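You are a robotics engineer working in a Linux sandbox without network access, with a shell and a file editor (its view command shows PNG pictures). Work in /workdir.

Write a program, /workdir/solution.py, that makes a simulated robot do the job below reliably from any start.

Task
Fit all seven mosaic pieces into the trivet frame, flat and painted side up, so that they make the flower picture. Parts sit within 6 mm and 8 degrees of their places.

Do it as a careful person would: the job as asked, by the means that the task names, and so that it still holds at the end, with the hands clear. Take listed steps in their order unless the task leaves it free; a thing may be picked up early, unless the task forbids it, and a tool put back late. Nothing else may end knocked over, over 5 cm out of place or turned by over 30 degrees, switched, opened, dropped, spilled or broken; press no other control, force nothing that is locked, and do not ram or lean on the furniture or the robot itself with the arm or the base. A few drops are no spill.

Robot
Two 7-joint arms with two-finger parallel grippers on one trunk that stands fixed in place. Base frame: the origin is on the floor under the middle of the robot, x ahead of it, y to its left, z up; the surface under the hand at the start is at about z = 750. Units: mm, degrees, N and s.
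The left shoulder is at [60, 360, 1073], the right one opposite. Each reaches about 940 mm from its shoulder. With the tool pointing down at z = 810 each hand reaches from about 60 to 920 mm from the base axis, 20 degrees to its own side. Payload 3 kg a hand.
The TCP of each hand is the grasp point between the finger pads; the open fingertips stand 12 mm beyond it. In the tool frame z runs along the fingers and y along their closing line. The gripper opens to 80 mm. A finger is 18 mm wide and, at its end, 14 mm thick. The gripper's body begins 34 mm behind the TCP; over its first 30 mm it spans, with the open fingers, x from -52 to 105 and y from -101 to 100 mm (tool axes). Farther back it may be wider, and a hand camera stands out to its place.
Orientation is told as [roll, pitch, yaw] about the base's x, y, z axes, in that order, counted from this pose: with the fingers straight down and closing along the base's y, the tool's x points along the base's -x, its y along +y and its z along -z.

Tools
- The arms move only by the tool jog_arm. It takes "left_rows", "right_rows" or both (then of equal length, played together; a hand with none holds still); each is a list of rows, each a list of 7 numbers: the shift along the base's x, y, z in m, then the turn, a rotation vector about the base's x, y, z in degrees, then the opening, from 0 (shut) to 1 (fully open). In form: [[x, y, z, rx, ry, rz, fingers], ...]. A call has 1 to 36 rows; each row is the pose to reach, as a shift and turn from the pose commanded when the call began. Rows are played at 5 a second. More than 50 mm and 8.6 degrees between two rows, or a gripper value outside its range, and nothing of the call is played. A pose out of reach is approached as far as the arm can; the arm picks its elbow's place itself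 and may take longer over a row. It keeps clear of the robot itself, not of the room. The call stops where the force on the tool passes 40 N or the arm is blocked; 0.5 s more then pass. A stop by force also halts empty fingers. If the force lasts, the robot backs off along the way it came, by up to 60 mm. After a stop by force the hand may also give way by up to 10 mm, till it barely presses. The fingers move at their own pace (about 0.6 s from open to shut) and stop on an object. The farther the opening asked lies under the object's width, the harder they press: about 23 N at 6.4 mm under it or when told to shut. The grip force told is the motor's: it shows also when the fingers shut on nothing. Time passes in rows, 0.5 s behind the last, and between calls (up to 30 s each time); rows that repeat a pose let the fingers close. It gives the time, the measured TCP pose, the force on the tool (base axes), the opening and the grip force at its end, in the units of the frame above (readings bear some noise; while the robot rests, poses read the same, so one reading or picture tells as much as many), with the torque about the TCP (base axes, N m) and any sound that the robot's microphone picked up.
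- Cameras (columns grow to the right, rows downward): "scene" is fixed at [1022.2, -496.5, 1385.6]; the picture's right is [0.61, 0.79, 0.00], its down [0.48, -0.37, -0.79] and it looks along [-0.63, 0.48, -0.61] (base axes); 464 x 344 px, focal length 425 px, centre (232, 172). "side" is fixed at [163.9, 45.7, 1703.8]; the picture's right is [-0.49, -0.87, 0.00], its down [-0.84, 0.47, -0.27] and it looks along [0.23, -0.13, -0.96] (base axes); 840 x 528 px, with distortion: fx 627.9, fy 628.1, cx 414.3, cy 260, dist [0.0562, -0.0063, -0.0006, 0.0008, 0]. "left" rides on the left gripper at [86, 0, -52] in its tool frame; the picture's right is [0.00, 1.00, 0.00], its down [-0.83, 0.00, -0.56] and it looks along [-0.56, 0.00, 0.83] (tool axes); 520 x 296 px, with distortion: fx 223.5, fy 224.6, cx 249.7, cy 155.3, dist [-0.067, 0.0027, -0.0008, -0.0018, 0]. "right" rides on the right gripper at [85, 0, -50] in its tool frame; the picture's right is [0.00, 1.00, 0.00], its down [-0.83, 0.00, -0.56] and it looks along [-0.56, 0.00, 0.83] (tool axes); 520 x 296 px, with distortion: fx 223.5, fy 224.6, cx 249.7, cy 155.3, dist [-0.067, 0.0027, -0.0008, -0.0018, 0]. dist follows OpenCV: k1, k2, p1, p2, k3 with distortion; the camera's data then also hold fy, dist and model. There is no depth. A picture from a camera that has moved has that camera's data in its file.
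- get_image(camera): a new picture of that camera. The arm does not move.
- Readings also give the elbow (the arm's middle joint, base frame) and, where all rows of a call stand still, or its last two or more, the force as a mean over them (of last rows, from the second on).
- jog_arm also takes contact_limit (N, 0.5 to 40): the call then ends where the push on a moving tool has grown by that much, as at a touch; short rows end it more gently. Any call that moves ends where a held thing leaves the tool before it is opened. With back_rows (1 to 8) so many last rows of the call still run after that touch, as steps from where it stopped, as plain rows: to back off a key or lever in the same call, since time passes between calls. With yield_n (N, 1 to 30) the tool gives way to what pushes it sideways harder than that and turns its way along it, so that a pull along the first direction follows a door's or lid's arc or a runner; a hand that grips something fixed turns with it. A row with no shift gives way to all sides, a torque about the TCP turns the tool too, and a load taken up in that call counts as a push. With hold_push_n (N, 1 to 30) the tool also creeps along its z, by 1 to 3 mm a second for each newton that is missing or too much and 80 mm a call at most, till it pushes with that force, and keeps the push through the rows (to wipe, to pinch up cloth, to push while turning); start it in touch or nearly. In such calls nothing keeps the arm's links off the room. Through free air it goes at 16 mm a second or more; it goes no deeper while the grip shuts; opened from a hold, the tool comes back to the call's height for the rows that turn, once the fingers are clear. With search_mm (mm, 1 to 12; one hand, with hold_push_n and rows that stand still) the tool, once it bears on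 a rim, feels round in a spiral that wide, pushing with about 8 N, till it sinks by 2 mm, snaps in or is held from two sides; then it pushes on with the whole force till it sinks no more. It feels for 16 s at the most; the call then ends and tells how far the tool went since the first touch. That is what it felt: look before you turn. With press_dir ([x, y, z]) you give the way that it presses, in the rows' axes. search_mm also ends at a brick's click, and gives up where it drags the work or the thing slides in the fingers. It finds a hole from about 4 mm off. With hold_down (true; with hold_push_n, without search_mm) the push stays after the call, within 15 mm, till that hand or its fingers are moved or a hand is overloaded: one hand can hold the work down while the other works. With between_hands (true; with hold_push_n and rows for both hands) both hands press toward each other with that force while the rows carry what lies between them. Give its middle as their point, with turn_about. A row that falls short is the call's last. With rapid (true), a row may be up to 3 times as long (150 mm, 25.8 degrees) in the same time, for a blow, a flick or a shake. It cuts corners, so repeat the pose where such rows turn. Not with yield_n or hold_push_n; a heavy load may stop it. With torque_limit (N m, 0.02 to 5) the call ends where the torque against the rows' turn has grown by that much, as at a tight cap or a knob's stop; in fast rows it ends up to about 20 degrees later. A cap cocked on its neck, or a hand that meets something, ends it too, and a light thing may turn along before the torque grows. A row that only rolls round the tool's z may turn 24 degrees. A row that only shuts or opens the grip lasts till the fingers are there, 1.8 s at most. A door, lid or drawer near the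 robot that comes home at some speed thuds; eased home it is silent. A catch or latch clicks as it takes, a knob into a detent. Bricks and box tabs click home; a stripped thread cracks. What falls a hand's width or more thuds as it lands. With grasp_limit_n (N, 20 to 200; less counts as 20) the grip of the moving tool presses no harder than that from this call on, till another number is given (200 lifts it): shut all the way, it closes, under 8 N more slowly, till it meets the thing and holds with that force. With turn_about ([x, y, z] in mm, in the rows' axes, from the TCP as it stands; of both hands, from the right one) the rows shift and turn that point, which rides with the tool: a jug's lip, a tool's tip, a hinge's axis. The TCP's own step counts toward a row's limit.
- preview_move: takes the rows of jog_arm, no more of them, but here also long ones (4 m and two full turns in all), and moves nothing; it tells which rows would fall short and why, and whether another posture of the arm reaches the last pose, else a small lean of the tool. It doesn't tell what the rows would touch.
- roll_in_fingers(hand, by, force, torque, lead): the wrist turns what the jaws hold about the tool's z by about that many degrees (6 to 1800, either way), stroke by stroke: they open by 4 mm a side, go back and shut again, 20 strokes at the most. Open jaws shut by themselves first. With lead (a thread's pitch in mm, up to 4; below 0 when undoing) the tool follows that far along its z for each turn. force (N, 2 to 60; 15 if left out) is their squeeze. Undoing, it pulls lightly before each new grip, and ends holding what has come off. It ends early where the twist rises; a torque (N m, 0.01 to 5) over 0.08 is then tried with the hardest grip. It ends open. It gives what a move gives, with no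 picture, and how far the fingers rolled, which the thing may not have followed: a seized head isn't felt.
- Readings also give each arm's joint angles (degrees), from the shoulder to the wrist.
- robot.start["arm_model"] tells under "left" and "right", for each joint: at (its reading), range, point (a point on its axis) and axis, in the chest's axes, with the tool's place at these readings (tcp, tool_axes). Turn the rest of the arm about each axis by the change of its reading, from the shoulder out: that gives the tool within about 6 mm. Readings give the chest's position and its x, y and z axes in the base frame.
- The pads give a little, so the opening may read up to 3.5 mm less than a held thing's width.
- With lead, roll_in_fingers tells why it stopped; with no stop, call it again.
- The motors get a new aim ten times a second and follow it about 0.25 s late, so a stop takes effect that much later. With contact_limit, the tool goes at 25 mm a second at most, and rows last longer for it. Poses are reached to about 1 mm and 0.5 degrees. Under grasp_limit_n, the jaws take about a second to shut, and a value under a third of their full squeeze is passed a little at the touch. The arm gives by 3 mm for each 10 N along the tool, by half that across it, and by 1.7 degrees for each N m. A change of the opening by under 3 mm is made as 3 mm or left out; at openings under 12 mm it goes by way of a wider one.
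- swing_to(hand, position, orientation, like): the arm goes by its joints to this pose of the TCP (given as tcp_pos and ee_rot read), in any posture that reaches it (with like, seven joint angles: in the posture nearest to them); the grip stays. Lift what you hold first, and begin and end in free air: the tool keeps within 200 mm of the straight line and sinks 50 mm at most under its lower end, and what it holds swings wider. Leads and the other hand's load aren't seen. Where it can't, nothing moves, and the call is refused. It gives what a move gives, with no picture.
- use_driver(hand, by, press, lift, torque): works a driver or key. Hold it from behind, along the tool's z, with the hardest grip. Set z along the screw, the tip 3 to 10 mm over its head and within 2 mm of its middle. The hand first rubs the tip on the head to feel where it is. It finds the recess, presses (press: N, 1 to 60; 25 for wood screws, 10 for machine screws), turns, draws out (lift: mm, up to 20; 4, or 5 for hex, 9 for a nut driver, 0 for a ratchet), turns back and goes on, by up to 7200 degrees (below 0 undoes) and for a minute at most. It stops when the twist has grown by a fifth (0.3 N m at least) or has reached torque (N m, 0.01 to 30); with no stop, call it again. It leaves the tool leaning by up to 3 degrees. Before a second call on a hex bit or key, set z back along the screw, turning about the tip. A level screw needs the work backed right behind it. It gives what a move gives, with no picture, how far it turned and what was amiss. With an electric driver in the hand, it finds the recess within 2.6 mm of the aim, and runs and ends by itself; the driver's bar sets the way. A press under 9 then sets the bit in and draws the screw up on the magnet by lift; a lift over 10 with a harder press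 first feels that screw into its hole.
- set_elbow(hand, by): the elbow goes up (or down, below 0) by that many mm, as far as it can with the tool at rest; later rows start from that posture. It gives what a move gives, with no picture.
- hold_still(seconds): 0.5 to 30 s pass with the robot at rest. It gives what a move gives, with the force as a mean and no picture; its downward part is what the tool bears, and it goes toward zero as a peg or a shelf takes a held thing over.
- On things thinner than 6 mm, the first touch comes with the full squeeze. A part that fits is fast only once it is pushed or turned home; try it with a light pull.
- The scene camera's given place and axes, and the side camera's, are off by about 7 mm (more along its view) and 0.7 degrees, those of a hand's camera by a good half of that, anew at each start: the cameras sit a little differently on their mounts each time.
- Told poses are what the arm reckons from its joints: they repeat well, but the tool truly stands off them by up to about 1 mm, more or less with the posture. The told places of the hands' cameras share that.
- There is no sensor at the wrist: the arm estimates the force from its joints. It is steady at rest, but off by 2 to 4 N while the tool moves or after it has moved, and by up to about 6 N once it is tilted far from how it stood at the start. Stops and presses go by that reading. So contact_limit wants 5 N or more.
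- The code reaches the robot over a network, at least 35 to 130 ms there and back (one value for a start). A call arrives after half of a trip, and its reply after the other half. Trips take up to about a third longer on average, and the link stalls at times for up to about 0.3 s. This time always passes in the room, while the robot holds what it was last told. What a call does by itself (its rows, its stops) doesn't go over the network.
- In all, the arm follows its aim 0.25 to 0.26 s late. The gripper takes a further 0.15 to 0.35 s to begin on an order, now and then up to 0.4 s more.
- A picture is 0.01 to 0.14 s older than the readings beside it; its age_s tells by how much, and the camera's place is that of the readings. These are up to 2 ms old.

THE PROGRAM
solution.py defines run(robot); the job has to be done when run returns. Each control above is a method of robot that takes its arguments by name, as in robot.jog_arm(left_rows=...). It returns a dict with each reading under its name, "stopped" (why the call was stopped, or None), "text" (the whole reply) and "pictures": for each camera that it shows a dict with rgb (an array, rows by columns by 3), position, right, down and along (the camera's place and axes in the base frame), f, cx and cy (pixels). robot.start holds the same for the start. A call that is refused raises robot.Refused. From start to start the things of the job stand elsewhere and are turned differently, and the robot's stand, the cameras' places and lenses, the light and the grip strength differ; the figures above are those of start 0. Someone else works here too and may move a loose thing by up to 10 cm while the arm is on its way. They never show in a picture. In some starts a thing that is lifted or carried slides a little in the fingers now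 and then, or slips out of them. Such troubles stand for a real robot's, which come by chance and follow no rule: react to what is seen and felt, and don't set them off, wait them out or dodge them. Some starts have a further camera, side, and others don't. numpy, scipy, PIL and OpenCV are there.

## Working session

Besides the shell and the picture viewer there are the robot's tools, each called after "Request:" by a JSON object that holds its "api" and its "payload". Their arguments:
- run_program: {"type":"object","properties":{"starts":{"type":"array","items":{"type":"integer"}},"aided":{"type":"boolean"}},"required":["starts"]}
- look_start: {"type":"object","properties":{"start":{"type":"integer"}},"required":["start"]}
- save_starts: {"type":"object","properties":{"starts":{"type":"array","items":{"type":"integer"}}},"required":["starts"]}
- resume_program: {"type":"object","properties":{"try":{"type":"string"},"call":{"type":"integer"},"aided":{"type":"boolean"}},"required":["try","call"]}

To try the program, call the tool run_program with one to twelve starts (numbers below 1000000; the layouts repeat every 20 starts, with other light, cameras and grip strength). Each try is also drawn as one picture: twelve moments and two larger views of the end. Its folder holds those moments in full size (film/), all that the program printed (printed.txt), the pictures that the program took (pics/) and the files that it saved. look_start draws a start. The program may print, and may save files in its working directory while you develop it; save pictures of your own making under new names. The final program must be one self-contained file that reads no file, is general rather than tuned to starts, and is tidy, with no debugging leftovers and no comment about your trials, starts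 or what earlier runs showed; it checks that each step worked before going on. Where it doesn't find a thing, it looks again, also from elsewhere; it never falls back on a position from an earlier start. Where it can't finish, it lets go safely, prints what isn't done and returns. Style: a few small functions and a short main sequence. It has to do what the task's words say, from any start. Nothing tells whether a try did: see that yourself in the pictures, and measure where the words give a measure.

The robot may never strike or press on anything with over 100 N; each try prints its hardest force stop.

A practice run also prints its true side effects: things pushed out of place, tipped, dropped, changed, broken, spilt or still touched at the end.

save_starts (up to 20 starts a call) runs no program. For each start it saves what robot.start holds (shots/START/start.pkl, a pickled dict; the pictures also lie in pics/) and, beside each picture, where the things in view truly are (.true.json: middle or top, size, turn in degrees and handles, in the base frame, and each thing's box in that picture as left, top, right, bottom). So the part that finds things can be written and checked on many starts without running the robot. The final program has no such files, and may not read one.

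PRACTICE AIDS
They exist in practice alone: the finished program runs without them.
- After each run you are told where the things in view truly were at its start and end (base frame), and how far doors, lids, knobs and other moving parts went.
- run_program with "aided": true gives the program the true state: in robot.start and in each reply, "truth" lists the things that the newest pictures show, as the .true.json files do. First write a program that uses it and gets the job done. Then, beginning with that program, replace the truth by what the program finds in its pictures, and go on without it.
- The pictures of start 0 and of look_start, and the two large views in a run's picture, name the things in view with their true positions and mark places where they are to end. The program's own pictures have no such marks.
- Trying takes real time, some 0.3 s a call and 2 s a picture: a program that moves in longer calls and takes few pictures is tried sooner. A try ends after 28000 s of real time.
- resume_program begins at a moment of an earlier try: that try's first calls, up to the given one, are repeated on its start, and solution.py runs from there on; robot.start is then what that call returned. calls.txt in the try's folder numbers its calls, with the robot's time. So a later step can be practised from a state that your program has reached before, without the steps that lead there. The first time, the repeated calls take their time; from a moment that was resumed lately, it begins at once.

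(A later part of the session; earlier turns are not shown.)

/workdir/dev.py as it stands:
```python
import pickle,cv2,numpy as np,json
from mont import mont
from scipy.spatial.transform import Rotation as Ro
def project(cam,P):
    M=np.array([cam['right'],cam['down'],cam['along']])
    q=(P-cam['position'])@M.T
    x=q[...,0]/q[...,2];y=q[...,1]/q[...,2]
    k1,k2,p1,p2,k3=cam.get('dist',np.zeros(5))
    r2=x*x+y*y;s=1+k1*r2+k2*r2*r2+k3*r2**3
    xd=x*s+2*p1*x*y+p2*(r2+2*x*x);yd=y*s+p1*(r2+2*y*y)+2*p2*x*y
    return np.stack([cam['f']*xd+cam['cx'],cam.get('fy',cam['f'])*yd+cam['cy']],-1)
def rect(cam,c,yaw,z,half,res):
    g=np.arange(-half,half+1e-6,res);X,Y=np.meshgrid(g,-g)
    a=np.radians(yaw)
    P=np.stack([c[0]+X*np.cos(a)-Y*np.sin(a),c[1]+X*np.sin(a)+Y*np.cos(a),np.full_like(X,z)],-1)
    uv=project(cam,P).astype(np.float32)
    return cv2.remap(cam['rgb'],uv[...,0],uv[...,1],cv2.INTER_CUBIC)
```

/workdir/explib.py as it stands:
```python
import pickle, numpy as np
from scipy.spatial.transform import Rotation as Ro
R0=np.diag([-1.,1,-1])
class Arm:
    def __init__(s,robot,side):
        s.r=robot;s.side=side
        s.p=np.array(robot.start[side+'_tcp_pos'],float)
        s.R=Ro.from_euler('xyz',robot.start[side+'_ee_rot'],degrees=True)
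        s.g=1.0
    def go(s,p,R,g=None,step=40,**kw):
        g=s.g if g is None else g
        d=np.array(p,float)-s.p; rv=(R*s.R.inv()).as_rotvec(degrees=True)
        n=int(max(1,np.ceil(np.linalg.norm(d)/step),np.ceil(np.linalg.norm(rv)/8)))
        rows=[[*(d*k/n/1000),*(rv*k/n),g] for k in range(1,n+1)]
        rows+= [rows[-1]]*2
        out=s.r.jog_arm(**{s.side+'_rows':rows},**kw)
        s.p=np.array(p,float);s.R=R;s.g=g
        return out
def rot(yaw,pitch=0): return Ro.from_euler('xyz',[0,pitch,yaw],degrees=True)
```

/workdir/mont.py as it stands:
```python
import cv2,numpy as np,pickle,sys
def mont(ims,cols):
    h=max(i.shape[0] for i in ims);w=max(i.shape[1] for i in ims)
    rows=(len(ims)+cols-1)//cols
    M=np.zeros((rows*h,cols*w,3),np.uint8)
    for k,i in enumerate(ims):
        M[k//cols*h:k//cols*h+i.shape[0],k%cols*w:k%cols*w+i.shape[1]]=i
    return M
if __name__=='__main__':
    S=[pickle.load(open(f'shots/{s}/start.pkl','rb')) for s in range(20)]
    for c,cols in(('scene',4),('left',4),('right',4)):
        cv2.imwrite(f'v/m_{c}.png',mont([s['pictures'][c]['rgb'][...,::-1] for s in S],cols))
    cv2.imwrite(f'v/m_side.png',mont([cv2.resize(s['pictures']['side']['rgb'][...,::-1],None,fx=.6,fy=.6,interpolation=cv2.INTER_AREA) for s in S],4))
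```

View /workdir/v/a.png

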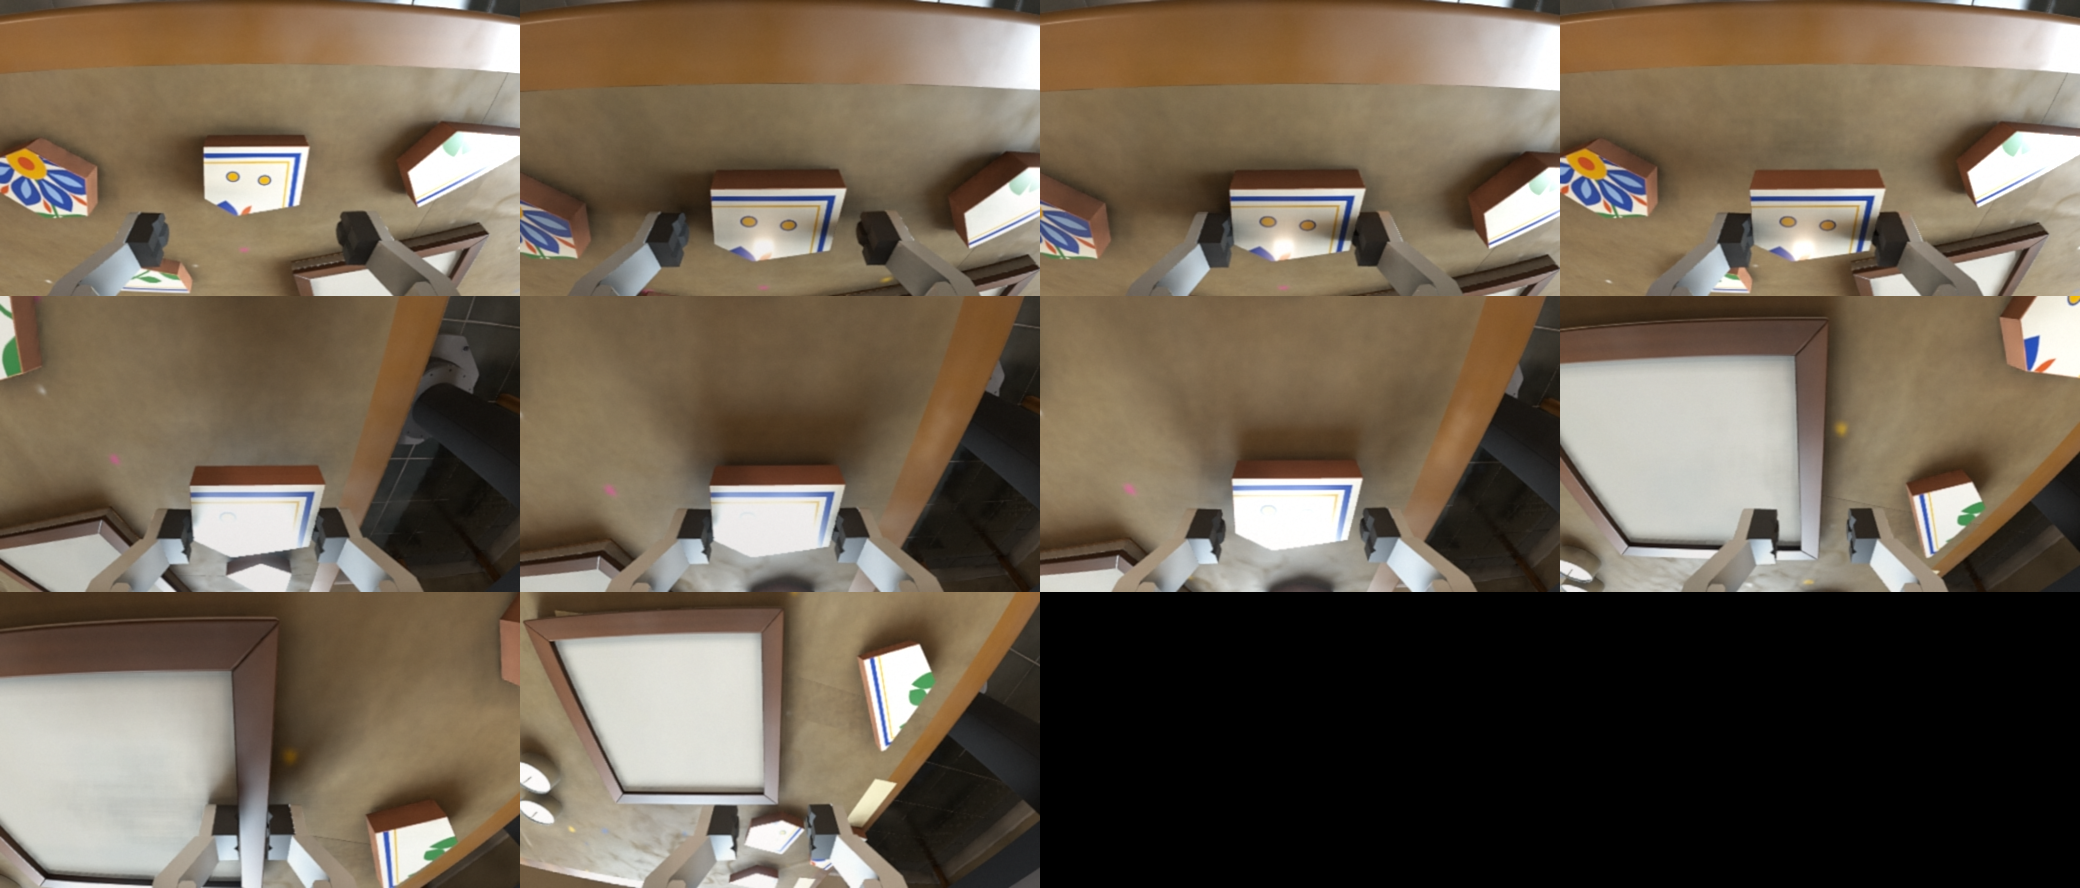

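```bash
cd /workdir; cat > asm0.py <<'E'
from dev import *
from scipy.optimize import least_squares
C,cams,x=pickle.load(open('ba0.pkl','rb'))
T={tuple(t['centre'][:2]):t for t in json.load(open('shots/0/pics/000_side.true.json'))['things']}
V=[[(165,87),(350,110),(436,275),(301,407),(127,349),(78,185)],
[(612,86),(845,89),(890,308),(806,404),(606,380)],
[(1039,357),(1264,127),(1434,185),(1462,364)],
[(1636,42),(1830,67),(1877,235),(1643,471),(1626,471)],
[(66,639),(440,639),(293,874),(113,850)],
[(783,540),(882,542),(876,962),(719,940),(633,778)],
[(1240,600),(1400,620),(1397,914),(1137,912),(1105,734)]]
V=[np.array([((u-501*(i%4))*.18-45,45-(v-501*(i//4))*.18) for u,v in p]) for i,p in enumerate(V)]
pairs=[((0,0),(4,3),(4,2)),((0,1),(5,4),(5,3)),((0,2),(6,0),(6,4)),((0,3),(2,2),(2,1)),((0,4),(3,2),(3,1)),((0,5),(1,3),(1,2)),
((1,1),(4,0),(4,3)),((4,1),(5,0),(5,4)),((5,2),(6,1),(6,0)),((6,3),(2,3),(2,2)),((2,0),(3,3),(3,2)),((3,0),(1,4),(1,3))]
outer=[(1,0,1,1),(1,1,1,1),(4,0,1,1),(4,1,1,1),(5,0,1,1),(5,1,1,1),(5,1,0,1),(5,2,0,1),(6,1,0,1),(6,2,0,1),(6,2,1,-1),(6,3,1,-1),(2,0,1,-1),(2,3,1,-1),(3,4,1,-1),(3,4,0,-1),(3,0,0,-1),(1,0,0,-1),(1,4,0,-1)]
def W(x):
    return [v@np.array([[np.cos(a),np.sin(a)],[-np.sin(a),np.cos(a)]])+(dx,dy) for v,(dx,dy,a) in zip(V,x[:21].reshape(7,3))]
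def f(x):
    P=W(x);r=[]
    for (i,k),(j,a),(_,b) in pairs:
        p,q=P[i][k],P[i][(k+1)%len(P[i])];d=(q-p)/np.linalg.norm(q-p);n=np.array([-d[1],d[0]])
        r+=[(P[j][a]-p)@n-x[21],(P[j][b]-p)@n-x[21]]
    for i,k,ax,s in outer: r.append(P[i][k][ax]*s-x[22])
    return np.array(r)
x0=np.r_[np.array([(0,0,0),(-40,37,0),(-20,-44,0),(-43,-27,0),(13,44,0),(43,27,0),(38,-37,0)]).ravel(),1.5,65]
s=least_squares(f,x0);print(s.x[:21].reshape(7,3).round(3),s.x[21:],s.fun.round(1))
P=W(s.x);res=.125;half=70
n=int(2*half/res)+1;out=np.zeros((n,n,3),np.uint8);poses=[]
for i,c in enumerate(C):
    dx,dy,a=s.x[3*i:3*i+3];yaw=np.radians(T[c]['yaw'])-a
    o=np.array(c)-np.array([[np.cos(yaw),-np.sin(yaw)],[np.sin(yaw),np.cos(yaw)]])@(dx,dy);poses.append((*o,yaw))
    R=np.array([rect(q,o,np.degrees(yaw),762,half,res) for q in cams[4*i:4*i+4]]).astype(float)
    im=np.sort(R,0)[:3].mean(0).astype(np.uint8)
    m=np.zeros((n,n),np.uint8);cv2.fillConvexPoly(m,np.round(np.c_[P[i][:,0]+half,half-P[i][:,1]]/res).astype(np.int32),1)
    out[m>0]=im[m>0]
    print(P[i].round(1).tolist())
pickle.dump((P,poses,out),open('asm0.pkl','wb'))
out=out.copy()
for k in range(-60,61,10):
    p=int(round((k+half)/res));out[p,::4]=0;out[::4,p]=0
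cv2.imwrite('v/a.png',out[...,::-1])
E
python3 asm0.py
```

```text
[[ 2.2010e+00 -3.7090e+00  1.0000e-02]
 [-3.9998e+01  3.6703e+01  1.7000e-02]
 [-2.1550e+01 -4.5751e+01  1.7000e-02]
 [-4.3703e+01 -2.5760e+01  2.4000e-02]
 [ 1.1701e+01  4.5406e+01  4.0000e-03]
 [ 4.2552e+01  2.7393e+01  1.3000e-02]
 [ 3.9256e+01 -3.6200e+01  6.0000e-03]] [ 1.85841088 65.61209742] [ 0.2 -0.3 -0.3  0.  -0.2 -0.1 -0.1 -0.1 -0.  -0.1 -0.3 -0.   0.   0.2
 -0.   0.3  0.3  0.5  0.3 -0.1  0.1  0.1 -0.2 -0.1  0.2  0.3 -0.2  0.1
 -0.2 -0.3  0.  -0.1  0.1 -0.1 -0.2 -0.3  0.1  0.   0.5  0.   0.  -0.1
  0.1]
[[-13.4, 25.5], [19.9, 21.7], [35.7, -7.9], [11.7, -31.9], [-19.8, -21.8], [-28.9, 7.7]]
[[-65.5, 65.8], [-23.6, 66.0], [-14.8, 26.7], [-29.6, 9.2], [-65.7, 12.9]]
[[-59.6, -65.7], [-19.8, -23.6], [11.0, -33.5], [16.6, -65.6]]
[[-65.6, 11.2], [-30.6, 7.5], [-21.5, -22.5], [-62.6, -66.0], [-65.6, -66.1]]
[[-21.5, 65.4], [45.8, 65.7], [19.5, 23.3], [-12.9, 27.5]]
[[47.8, 65.4], [65.7, 65.3], [65.5, -10.3], [37.2, -6.7], [21.4, 22.3]]
[[36.9, -9.0], [65.8, -12.5], [65.5, -65.4], [18.7, -65.3], [12.8, -33.3]]
```

View /workdir/v/a.png

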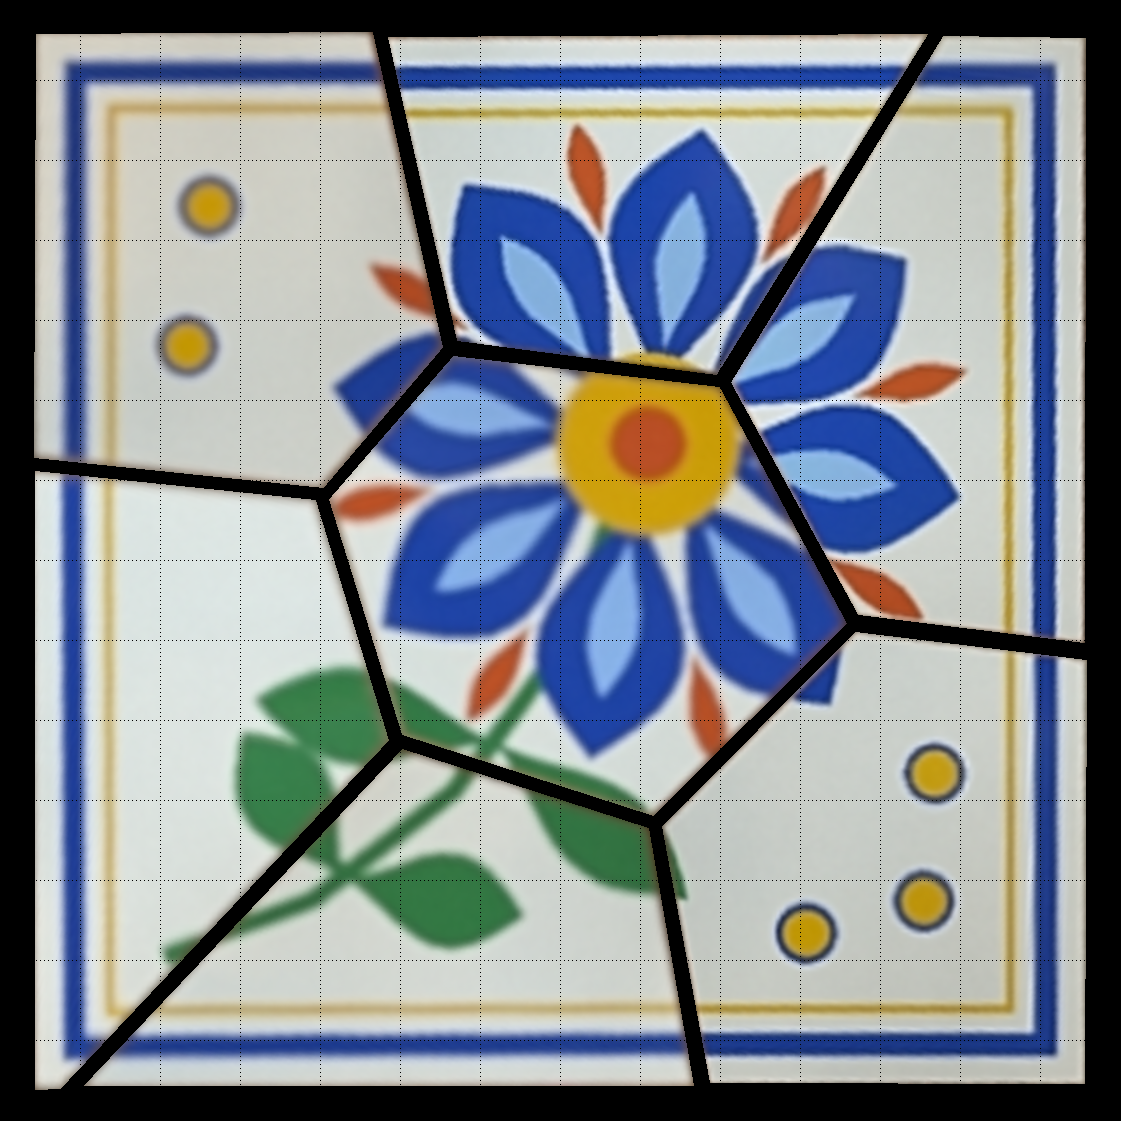

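```bash
cd /workdir; cat explib.py > solution.py; cat >> solution.py <<'E'
def run(robot):
    A={h:Arm(robot,h) for h in('left','right')}
    log=[];T={}
    for t in robot.start['truth']: T[tuple(t.get('centre',[0]))]=t
    def view(h,t,yaw,pitch,dist):
        c=t['centre'][:2]+[762]
        R=rot(yaw,pitch);M=R.as_matrix()@R0
        cam=np.array(c)-dist*(M@np.array([-.5635,0,.826]))
        p=cam-M@np.array([86,0,-52])
        r=A[h].go(p,R)
        o=robot.get_image(camera=h)
        log.append((h,t,o,r))
    things=[t for t in T.values() if 'mosaic' in t['name'] or 'trivet' in t['name']]
    for h,sg in(('right',-1),('left',1)):
        o='left' if h=='right' else 'right'
        A[o].go([400,-sg*380,1050],rot(0))
        for t in things:
            c=t['centre']
            if (c[1]<0)!=(h=='right') and 'trivet' not in t['name']: continue
            if 'trivet' in t['name']:
                for yaw,pitch,d in[(0,20,180),(-90,0,150),(0,0,150),(-sg*170,0,150)]: view(h,t,yaw,pitch,d)
            else:
                for yaw,pitch,d in[(-sg*170,0,100),(-80,0,100),(0,15,112)]: view(h,t,yaw,pitch,d)
                A[h].go(A[h].p,rot(-sg*10))
    A['left'].go([400,380,1050],rot(0))
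    # small-step behaviour
    a=A['right'];a.go([600,-100,800],rot(20))
    rng=np.random.default_rng(0)
    for k in range(14):
        d=rng.normal(0,.4,3)
        o=a.go(a.p+d,a.R);print(d.round(2),(o['right_tcp_pos']-a.p).round(2),o['right_ee_rot'])
    for k in range(6):
        o=a.go(a.p+[0,0,-8 if k%2==0 else 8],a.R,step=4);print((o['right_tcp_pos']-a.p).round(2),o['right_ee_rot'])
    pickle.dump((robot.start,log),open('log.pkl','wb'))
E
```

```text
(no output)
```

Request:
{"api": "run_program", "payload": {"starts": [4,16], "aided": true}}

```text
start 4: the program ran to its end; ended at 122 s after 89 calls; force stops 1, the hardest at 40 N; side effects: none; picture: runs/005_start4/film.png
truly, at the start (base frame, mm): trivet frame middle [607.0, 55.0, 756.0], turned 3.0 degrees; mosaic piece middle [487.0, -300.0, 756.0], turned -61.0 degrees; mosaic piece middle [626.0, -151.0, 756.0], turned 23.0 degrees; mosaic piece middle [585.0, 305.0, 756.0], turned 157.0 degrees; mosaic piece middle [450.0, 59.0, 756.0], turned 162.0 degrees; mosaic piece middle [534.0, 214.0, 756.0], turned -21.0 degrees; mosaic piece middle [472.0, -188.0, 756.0], turned -89.0 degrees; mosaic piece middle [449.0, -72.0, 756.0], turned 160.0 degrees; new tea light middle [730.0, 160.0, 761.0], turned -90.0 degrees; lid middle [905.0, -190.0, 969.0], turned -50.0 degrees; new tea light middle [742.0, 215.0, 761.0], turned -90.0 degrees; pink booklet cover middle [787.0, -360.0, 753.0], turned to -0.0 degrees (shut 0.0, open 178.0); pink booklet middle [787.0, -359.0, 751.0], turned -98.0 degrees; water bottle middle [905.0, -190.0, 862.0], turned -50.0 degrees; candle glass middle [870.0, -302.0, 780.0], turned -90.0 degrees; amber candle holder middle [800.0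, 100.0, 767.0], turned -90.0 degrees
truly, at the end (base frame, mm): trivet frame middle [607.0, 55.0, 756.0], turned 3.0 degrees; mosaic piece middle [498.0, -303.0, 756.0], turned -55.0 degrees; mosaic piece middle [626.0, -151.0, 756.0], turned 23.0 degrees; mosaic piece middle [585.0, 305.0, 756.0], turned 157.0 degrees; mosaic piece middle [450.0, 59.0, 756.0], turned 162.0 degrees; mosaic piece middle [534.0, 214.0, 756.0], turned -21.0 degrees; mosaic piece middle [472.0, -188.0, 756.0], turned -89.0 degrees; mosaic piece middle [449.0, -72.0, 756.0], turned 160.0 degrees; pink booklet middle [787.0, -359.0, 751.0], turned -98.0 degrees; pink booklet cover middle [787.0, -360.0, 753.0], turned to -0.0 degrees (shut 0.0, open 178.0); ribbed modelling tool middle [761.0, -477.0, 754.0], turned -160.0 degrees; candle glass middle [870.0, -302.0, 780.0], turned -90.0 degrees; tea light middle [869.0, -303.0, 765.0], turned -90.0 degrees; water bottle middle [905.0, -190.0, 862.0], turned -50.0 degrees; clay flower middle [886.0, -384.0, 769.0], turned -90.0 degrees; small black dish middle [893.0, -387.0, 759.0], turned -90.0 degrees
truly, parts that move: pink booklet cover turns from 0 (shut) to 178 (open) degrees: -0 at the start, -0 to -0 on the way, -0 at the end; lighter trigger slides from 0 (shut) to 8 (open) mm: -0 at the start, -0 to -0 on the way, -0 at the end
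[ 0.05 -0.05  0.26] [ -58.75 -120.65  -23.26] [14.6, -14.0, 14.3]
[ 0.04 -0.21  0.14] [ -58.79 -120.43  -23.4 ] [14.6, -14.0, 14.3]
[ 0.52  0.38 -0.28] [ -59.31 -120.81  -23.12] [14.6, -14.0, 14.3]
[-0.51 -0.25  0.02] [ -58.81 -120.56  -23.14] [14.6, -14.0, 14.3]
[-0.93 -0.09 -0.5 ] [ -58.28 -120.57  -22.84] [14.4, -14.2, 14.6]
[-0.29 -0.22 -0.13] [ -57.98 -120.36  -22.71] [14.4, -14.2, 14.6]
[ 0.16  0.42 -0.05] [ -58.15 -120.77  -22.66] [14.4, -14.2, 14.6]
[ 0.55 -0.27  0.14] [ -58.7  -120.51  -22.8 ] [14.4, -14.2, 14.6]
[ 0.36  0.04 -0.3 ] [ -58.96 -120.55  -22.6 ] [14.4, -14.1, 14.5]
[-0.37 -0.18  0.09] [ -58.59 -120.36  -22.69] [14.4, -14.1, 14.5]
[-0.4  -0.08 -0.06] [ -58.58 -120.48  -22.53] [14.4, -14.2, 14.6]
[0.22 0.09 0.14] [ -58.8  -120.56  -22.67] [14.4, -14.2, 14.6]
[-0.26 -0.05  0.31] [ -58.54 -120.51  -22.98] [14.4, -14.2, 14.6]
[ 0.6  -0.5   0.61] [ -58.74 -121.31  -23.39] [14.6, -14.0, 14.3]
[ -58.54 -120.81  -16.59] [13.4, -14.1, 14.5]
[ -58.94 -121.21  -23.49] [14.6, -14.0, 14.3]
[ -58.94 -121.21  -16.69] [13.4, -14.1, 14.5]
[ -58.84 -121.31  -23.29] [14.6, -14.0, 14.3]
[ -58.94 -121.11  -16.69] [13.5, -14.1, 14.4]
[ -58.94 -121.31  -23.39] [14.6, -14.0, 14.3]

start 16: the program ran to its end; ended at 132 s after 89 calls; force stops 1, the hardest at 40 N; side effects: none; picture: runs/005_start16/film.png
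truly, at the start (base frame, mm): trivet frame middle [684.0, 42.0, 756.0], turned -88.0 degrees; mosaic piece middle [490.0, -268.0, 756.0], turned -118.0 degrees; mosaic piece middle [624.0, -152.0, 756.0], turned 21.0 degrees; mosaic piece middle [615.0, 244.0, 756.0], turned -90.0 degrees; mosaic piece middle [541.0, 42.0, 756.0], turned -32.0 degrees; mosaic piece middle [520.0, 178.0, 756.0], turned -4.0 degrees; mosaic piece middle [606.0, -260.0, 756.0], turned -75.0 degrees; mosaic piece middle [458.0, -104.0, 756.0], turned -173.0 degrees; new tea light middle [780.0, 160.0, 761.0], turned -90.0 degrees; new tea light middle [792.0, 215.0, 761.0], turned -90.0 degrees
truly, at the end (base frame, mm): trivet frame middle [684.0, 42.0, 756.0], turned -88.0 degrees; mosaic piece middle [490.0, -268.0, 756.0], turned -118.0 degrees; mosaic piece middle [624.0, -152.0, 756.0], turned 21.0 degrees; mosaic piece middle [615.0, 244.0, 756.0], turned -90.0 degrees; mosaic piece middle [541.0, 42.0, 756.0], turned -32.0 degrees; mosaic piece middle [520.0, 178.0, 756.0], turned -4.0 degrees; mosaic piece middle [606.0, -260.0, 756.0], turned -75.0 degrees; mosaic piece middle [458.0, -104.0, 756.0], turned -173.0 degrees; pink booklet middle [837.0, -359.0, 751.0], turned -98.0 degrees; pink booklet cover middle [837.0, -360.0, 753.0], turned to -0.0 degrees (shut 0.0, open 178.0); water bottle middle [955.0, -190.0, 862.0], turned -50.0 degrees
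truly, parts that move: lighter trigger slides from 0 (shut) to 8 (open) mm: -0 at the start, -0 to -0 on the way, -0 at the end; pink booklet cover turns from 0 (shut) to 178 (open) degrees: -0 at the start, -0 to -0 on the way, -0 at the end
[ 0.05 -0.05  0.26] [ -56.85 -174.95  -21.56] [17.1, -9.9, 7.7]
[ 0.04 -0.21  0.14] [ -56.89 -174.73  -21.7 ] [17.1, -9.9, 7.7]
[ 0.52  0.38 -0.28] [ -57.41 -175.01  -21.42] [17.1, -9.9, 7.7]
[-0.51 -0.25  0.02] [ -56.91 -174.86  -21.44] [17.1, -9.9, 7.7]
[-0.93 -0.09 -0.5 ] [ -56.38 -174.77  -21.14] [16.9, -10.0, 7.9]
[-0.29 -0.22 -0.13] [ -56.18 -174.56  -21.01] [16.9, -10.0, 7.9]
[ 0.16  0.42 -0.05] [ -56.35 -174.97  -20.96] [16.9, -10.0, 7.9]
[ 0.55 -0.27  0.14] [ -56.9  -174.71  -21.1 ] [16.9, -10.0, 7.9]
[ 0.36  0.04 -0.3 ] [ -57.16 -174.75  -20.8 ] [16.9, -10.0, 7.9]
[-0.37 -0.18  0.09] [ -56.79 -174.56  -20.89] [16.9, -10.0, 7.9]
[-0.4  -0.08 -0.06] [ -56.38 -174.48  -20.83] [16.9, -10.0, 7.9]
[0.22 0.09 0.14] [ -56.6  -174.56  -20.97] [16.9, -10.0, 7.9]
[-0.26 -0.05  0.31] [ -56.34 -174.51  -21.28] [16.9, -10.0, 7.9]
[ 0.6  -0.5   0.61] [ -57.24 -175.71  -21.69] [17.1, -9.9, 7.7]
[ -56.94 -175.61  -15.19] [15.8, -9.8, 7.6]
[ -56.94 -175.71  -21.79] [17.0, -9.9, 7.5]
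[ -56.84 -175.61  -15.09] [15.9, -9.8, 7.6]
[ -56.94 -175.41  -21.69] [17.0, -9.9, 7.5]
[ -56.74 -175.41  -15.09] [15.8, -9.8, 7.6]
[ -56.74 -175.51  -21.69] [17.0, -9.9, 7.5]
```

```bash
ls /workdir/runs
```

```text
002_start1
003_start0
004_start9
005_start16
005_start4
```

```bash
cd /workdir; python3 - <<'E'
import pickle,numpy as np
for s in(4,16):
    st,L=pickle.load(open(f'runs/005_start{s}/log.pkl','rb'))
    for h,t,o,r in L:
        print(h[0],t['size'][0],r['clock'],r[h+'_tcp_pos'],r[h+'_ee_rot'],[round(a) for a in r[h+'_joint angles']],r.get(h+" joints allow a turn about the tool's z of"),(r['stopped'] or '')[:250])
    if s==4: print([ (k,v) for k,v in L[3][3].items() if k not in('text','truth') and not k.startswith('left')][-6:]); print('...')
E
```

```text
r 158.0 5.0 [625.5, 55.1, 858.3] [0.1, 19.9, -0.1] [26, 53, 12, 67, 2, 76, 34] [90.0, -260.0] 
r 158.0 8.4 [607.0, 53.6, 833.7] [-0.2, 0.0, -90.1] [50, 42, -15, 94, 14, 46, 119] [20.0, -360.0] 
r 158.0 11.8 [608.9, 55.1, 834.0] [-0.2, 0.2, 0.0] [38, 42, -1, 94, 1, 45, 36] [110.0, -270.0] 
r 158.0 17.1 [605.7, 55.1, 834.1] [0.2, -0.1, 170.1] [12, 46, 30, 93, -29, 49, -116] [280.0, -100.0] 
r 64.0 20.1 [457.5, -294.7, 792.2] [0.2, -0.1, 170.0] [-26, 17, 28, 152, -33, 15, -136] [330.0, -100.0] 
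r 64.0 23.6 [488.4, -325.0, 792.6] [0.2, -0.1, -93.7] [-80, 67, 74, 142, -88, 62, -209] [330.0, 0.0] 
r 64.0 24.4 [488.3, -324.7, 792.5] [0.1, -0.1, -93.7] [-80, 67, 74, 142, -88, 62, -209] [330.0, 0.0] 
r 50.0 31.8 [524.1, -249.9, 790.2] [14.9, 0.4, -6.1] [-4, 40, 9, 106, -164, -32, -184] [310.0, -20.0] 
r 50.0 32.6 [524.2, -249.9, 789.8] [15.1, 0.0, -4.2] [-4, 41, 10, 106, -164, -33, -186] [310.0, -20.0] 
r 50.0 33.4 [523.2, -249.3, 789.0] [15.1, 0.1, -3.3] [-4, 41, 10, 106, -164, -33, -186] [310.0, -20.0] 
r 76.0 35.7 [518.1, -248.7, 789.9] [15.8, -14.9, 10.4] [-19, 37, 24, 117, -165, -18, -208] [360.0, 0.0] 
r 76.0 36.5 [518.3, -248.8, 789.7] [15.8, -14.8, 10.3] [-19, 37, 24, 117, -165, -18, -208] [360.0, 0.0] 
r 76.0 37.3 [518.8, -246.2, 791.0] [15.8, -14.3, 10.9] [-18, 37, 23, 116, -165, -19, -207] [360.0, 0.0] 
r 44.0 38.8 [518.8, -243.4, 791.9] [15.2, -14.4, 12.0] [-17, 36, 22, 116, -165, -19, -208] [360.0, 0.0] 
r 44.0 39.6 [520.2, -243.1, 792.1] [15.3, -14.4, 12.0] [-16, 37, 22, 116, -165, -19, -208] [360.0, 0.0] 
r 44.0 40.4 [519.8, -240.5, 793.1] [14.9, -14.1, 13.0] [-15, 37, 21, 116, -165, -20, -208] [360.0, 0.0] 
l 158.0 45.1 [625.1, 55.5, 857.6] [-0.1, 20.0, 0.1] [21, 41, 6, 88, 5, 69, 24] [260.0, -110.0] 
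l 158.0 48.5 [606.7, 53.7, 833.8] [0.0, -0.2, -89.9] [12, 34, 18, 110, -16, 39, -50] [180.0, -210.0] 
l 158.0 51.9 [608.1, 55.3, 833.7] [-0.2, 0.0, 0.0] [28, 33, 2, 110, -1, 38, 30] [270.0, -120.0] 
l 158.0 57.2 [605.3, 54.6, 834.2] [0.0, 0.1, -170.1] [-1, 38, 32, 109, -29, 42, -122] [100.0, -290.0] 
l 68.0 59.6 [555.8, 299.9, 792.4] [0.0, 0.0, -170.1] [-26, 27, 28, 135, -32, 24, -140] [90.0, -320.0] 
l 68.0 63.0 [590.4, 275.9, 792.8] [-0.1, 0.0, -80.1] [-4, 28, 12, 128, -13, 25, -62] [180.0, -230.0] 
l 68.0 66.2 [617.4, 304.7, 794.9] [0.0, 14.9, 0.0] [7, 34, -2, 112, 3, 49, 3] [250.0, -150.0] 
l 44.0 72.9 [421.1, 54.0, 792.6] [0.0, 0.3, -169.9] [4, 25, 31, 140, -36, 22, -104] [120.0, -290.0] 
l 44.0 76.3 [455.1, 29.5, 792.5] [0.0, 0.0, -80.0] [23, 26, 15, 133, -17, 23, -28] [210.0, -200.0] 
l 44.0 79.5 [482.1, 59.1, 794.8] [-0.1, 14.8, 0.0] [27, 28, 6, 124, 8, 41, 27] [280.0, -120.0] 
l 53.0 86.3 [504.6, 208.8, 792.6] [0.0, -0.1, -170.0] [-16, 24, 30, 140, -33, 22, -127] [100.0, -310.0] 
l 53.0 89.7 [539.6, 184.9, 792.5] [-0.1, 0.2, -80.1] [5, 25, 13, 134, -15, 22, -49] [190.0, -220.0] 
l 53.0 92.9 [566.3, 213.9, 794.7] [0.2, 15.1, 0.2] [14, 30, 1, 120, 4, 45, 12] [260.0, -140.0] 
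[('right_joint angles', [11.7, 46.2, 30.3, 93.0, -29.0, 49.0, -116.3]), ('right_elbow', [323.1, -263.0, 1240.2]), ("right joints allow a turn about the tool's z of", [280.0, -100.0]), ('chest position', [-0.0, -0.2, 1073.1]), ('chest axes', [[1.0, 0.0, 0.0], [0.0, 1.0, 0.0], [0.0, 0.0, 1.0]]), ('pictures', {})]
...
r 158.0 5.6 [693.8, 29.8, 865.1] [0.2, 19.3, -0.1] [25, 72, 12, 32, -2, 93, 31] [90.0, -240.0] 
r 158.0 9.2 [675.4, 28.2, 841.8] [0.2, -0.7, -89.8] [38, 48, -7, 81, 6, 52, 119] [10.0, -350.0] 
r 158.0 12.8 [676.6, 29.5, 841.3] [-0.2, -0.7, -0.2] [25, 48, 9, 81, -10, 51, 38] [100.0, -270.0] 
r 158.0 18.4 [674.5, 30.1, 841.2] [-0.1, -0.5, 169.9] [5, 55, 37, 79, -36, 58, -120] [270.0, -90.0] 
r 64.0 21.7 [451.8, -275.2, 800.1] [0.0, -0.7, 170.0] [-36, 18, 40, 152, -39, 18, -130] [320.0, -100.0] 
r 64.0 26.0 [482.9, -305.5, 800.8] [0.0, -0.8, -90.6] [-80, 72, 77, 143, -90, 69, -209] [320.0, 0.0] 
r 64.0 27.7 [482.9, -306.3, 800.6] [0.0, -0.8, -90.6] [-80, 72, 77, 143, -90, 69, -209] [320.0, 0.0] 
r 50.0 31.6 [489.1, -297.3, 802.2] [16.2, -0.8, -69.7] [-17, 21, 10, 145, -88, -3, -209] [360.0, 0.0] 
r 50.0 34.5 [509.7, -318.1, 800.8] [16.4, -1.3, -2.4] [-16, 37, 12, 112, -162, -33, -199] [320.0, -10.0] 
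r 50.0 35.6 [508.6, -317.1, 800.0] [16.4, -1.3, -1.1] [-16, 38, 12, 111, -163, -33, -200] [320.0, -10.0] 
r 76.0 37.8 [509.7, -314.9, 801.1] [16.3, -10.0, 4.5] [-24, 35, 19, 117, -162, -24, -210] [360.0, 0.0] 
r 76.0 38.9 [510.5, -314.1, 800.9] [16.8, -9.9, 4.4] [-24, 35, 20, 117, -163, -24, -210] [360.0, 0.0] 
r 76.0 39.9 [511.5, -312.7, 802.1] [16.8, -10.0, 4.4] [-24, 35, 20, 117, -163, -25, -210] [360.0, 0.0] 
r 44.0 41.8 [511.2, -310.7, 802.0] [16.8, -10.5, 4.9] [-24, 35, 21, 117, -163, -24, -210] [360.0, 0.0] 
r 44.0 42.8 [512.1, -309.7, 803.1] [16.8, -10.5, 4.9] [-24, 35, 21, 117, -163, -24, -210] [360.0, 0.0] 
r 44.0 43.8 [511.9, -308.2, 804.0] [17.3, -9.9, 4.8] [-24, 36, 21, 117, -163, -25, -209] [360.0, 0.0] 
l 158.0 49.4 [702.2, 42.2, 857.9] [0.1, 20.0, 0.0] [21, 59, 6, 55, 3, 84, 24] [250.0, -100.0] 
l 158.0 53.0 [683.4, 40.7, 834.4] [-0.2, 0.1, -89.9] [12, 45, 18, 90, -17, 48, -53] [170.0, -200.0] 
l 158.0 56.6 [685.0, 42.4, 834.1] [-0.2, 0.1, 0.0] [26, 44, 2, 90, -1, 47, 28] [260.0, -110.0] 
l 158.0 62.2 [682.7, 42.0, 834.1] [-0.1, 0.0, -170.0] [1, 49, 32, 89, -31, 51, -126] [90.0, -280.0] 
l 68.0 64.6 [585.9, 238.8, 792.6] [-0.1, 0.0, -170.0] [-20, 32, 31, 126, -34, 29, -133] [90.0, -320.0] 
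l 68.0 68.2 [619.7, 215.1, 792.6] [0.1, -0.1, -80.0] [-1, 33, 14, 120, -16, 29, -55] [180.0, -220.0] 
l 68.0 71.8 [647.2, 243.9, 794.9] [0.1, 15.0, -0.2] [10, 39, 1, 103, 3, 53, 9] [250.0, -140.0] 
l 44.0 78.9 [511.8, 37.2, 792.3] [0.0, 0.1, -169.9] [1, 35, 32, 123, -36, 31, -110] [110.0, -290.0] 
l 44.0 82.5 [546.1, 13.4, 792.5] [0.0, -0.1, -79.9] [20, 35, 16, 116, -17, 31, -33] [200.0, -200.0] 
l 44.0 85.9 [573.3, 42.1, 795.2] [0.0, 14.9, 0.1] [26, 39, 5, 103, 5, 51, 26] [270.0, -120.0] 
l 53.0 93.0 [490.4, 172.8, 793.1] [-0.2, 0.0, -169.9] [-14, 25, 32, 140, -36, 23, -120] [110.0, -310.0] 
l 53.0 96.6 [524.4, 148.5, 792.8] [0.1, 0.1, -80.0] [6, 26, 16, 134, -18, 23, -43] [200.0, -220.0] 
l 53.0 100.0 [551.8, 177.9, 795.2] [-0.1, 14.9, 0.1] [14, 29, 5, 121, 4, 44, 16] [260.0, -140.0] 
```

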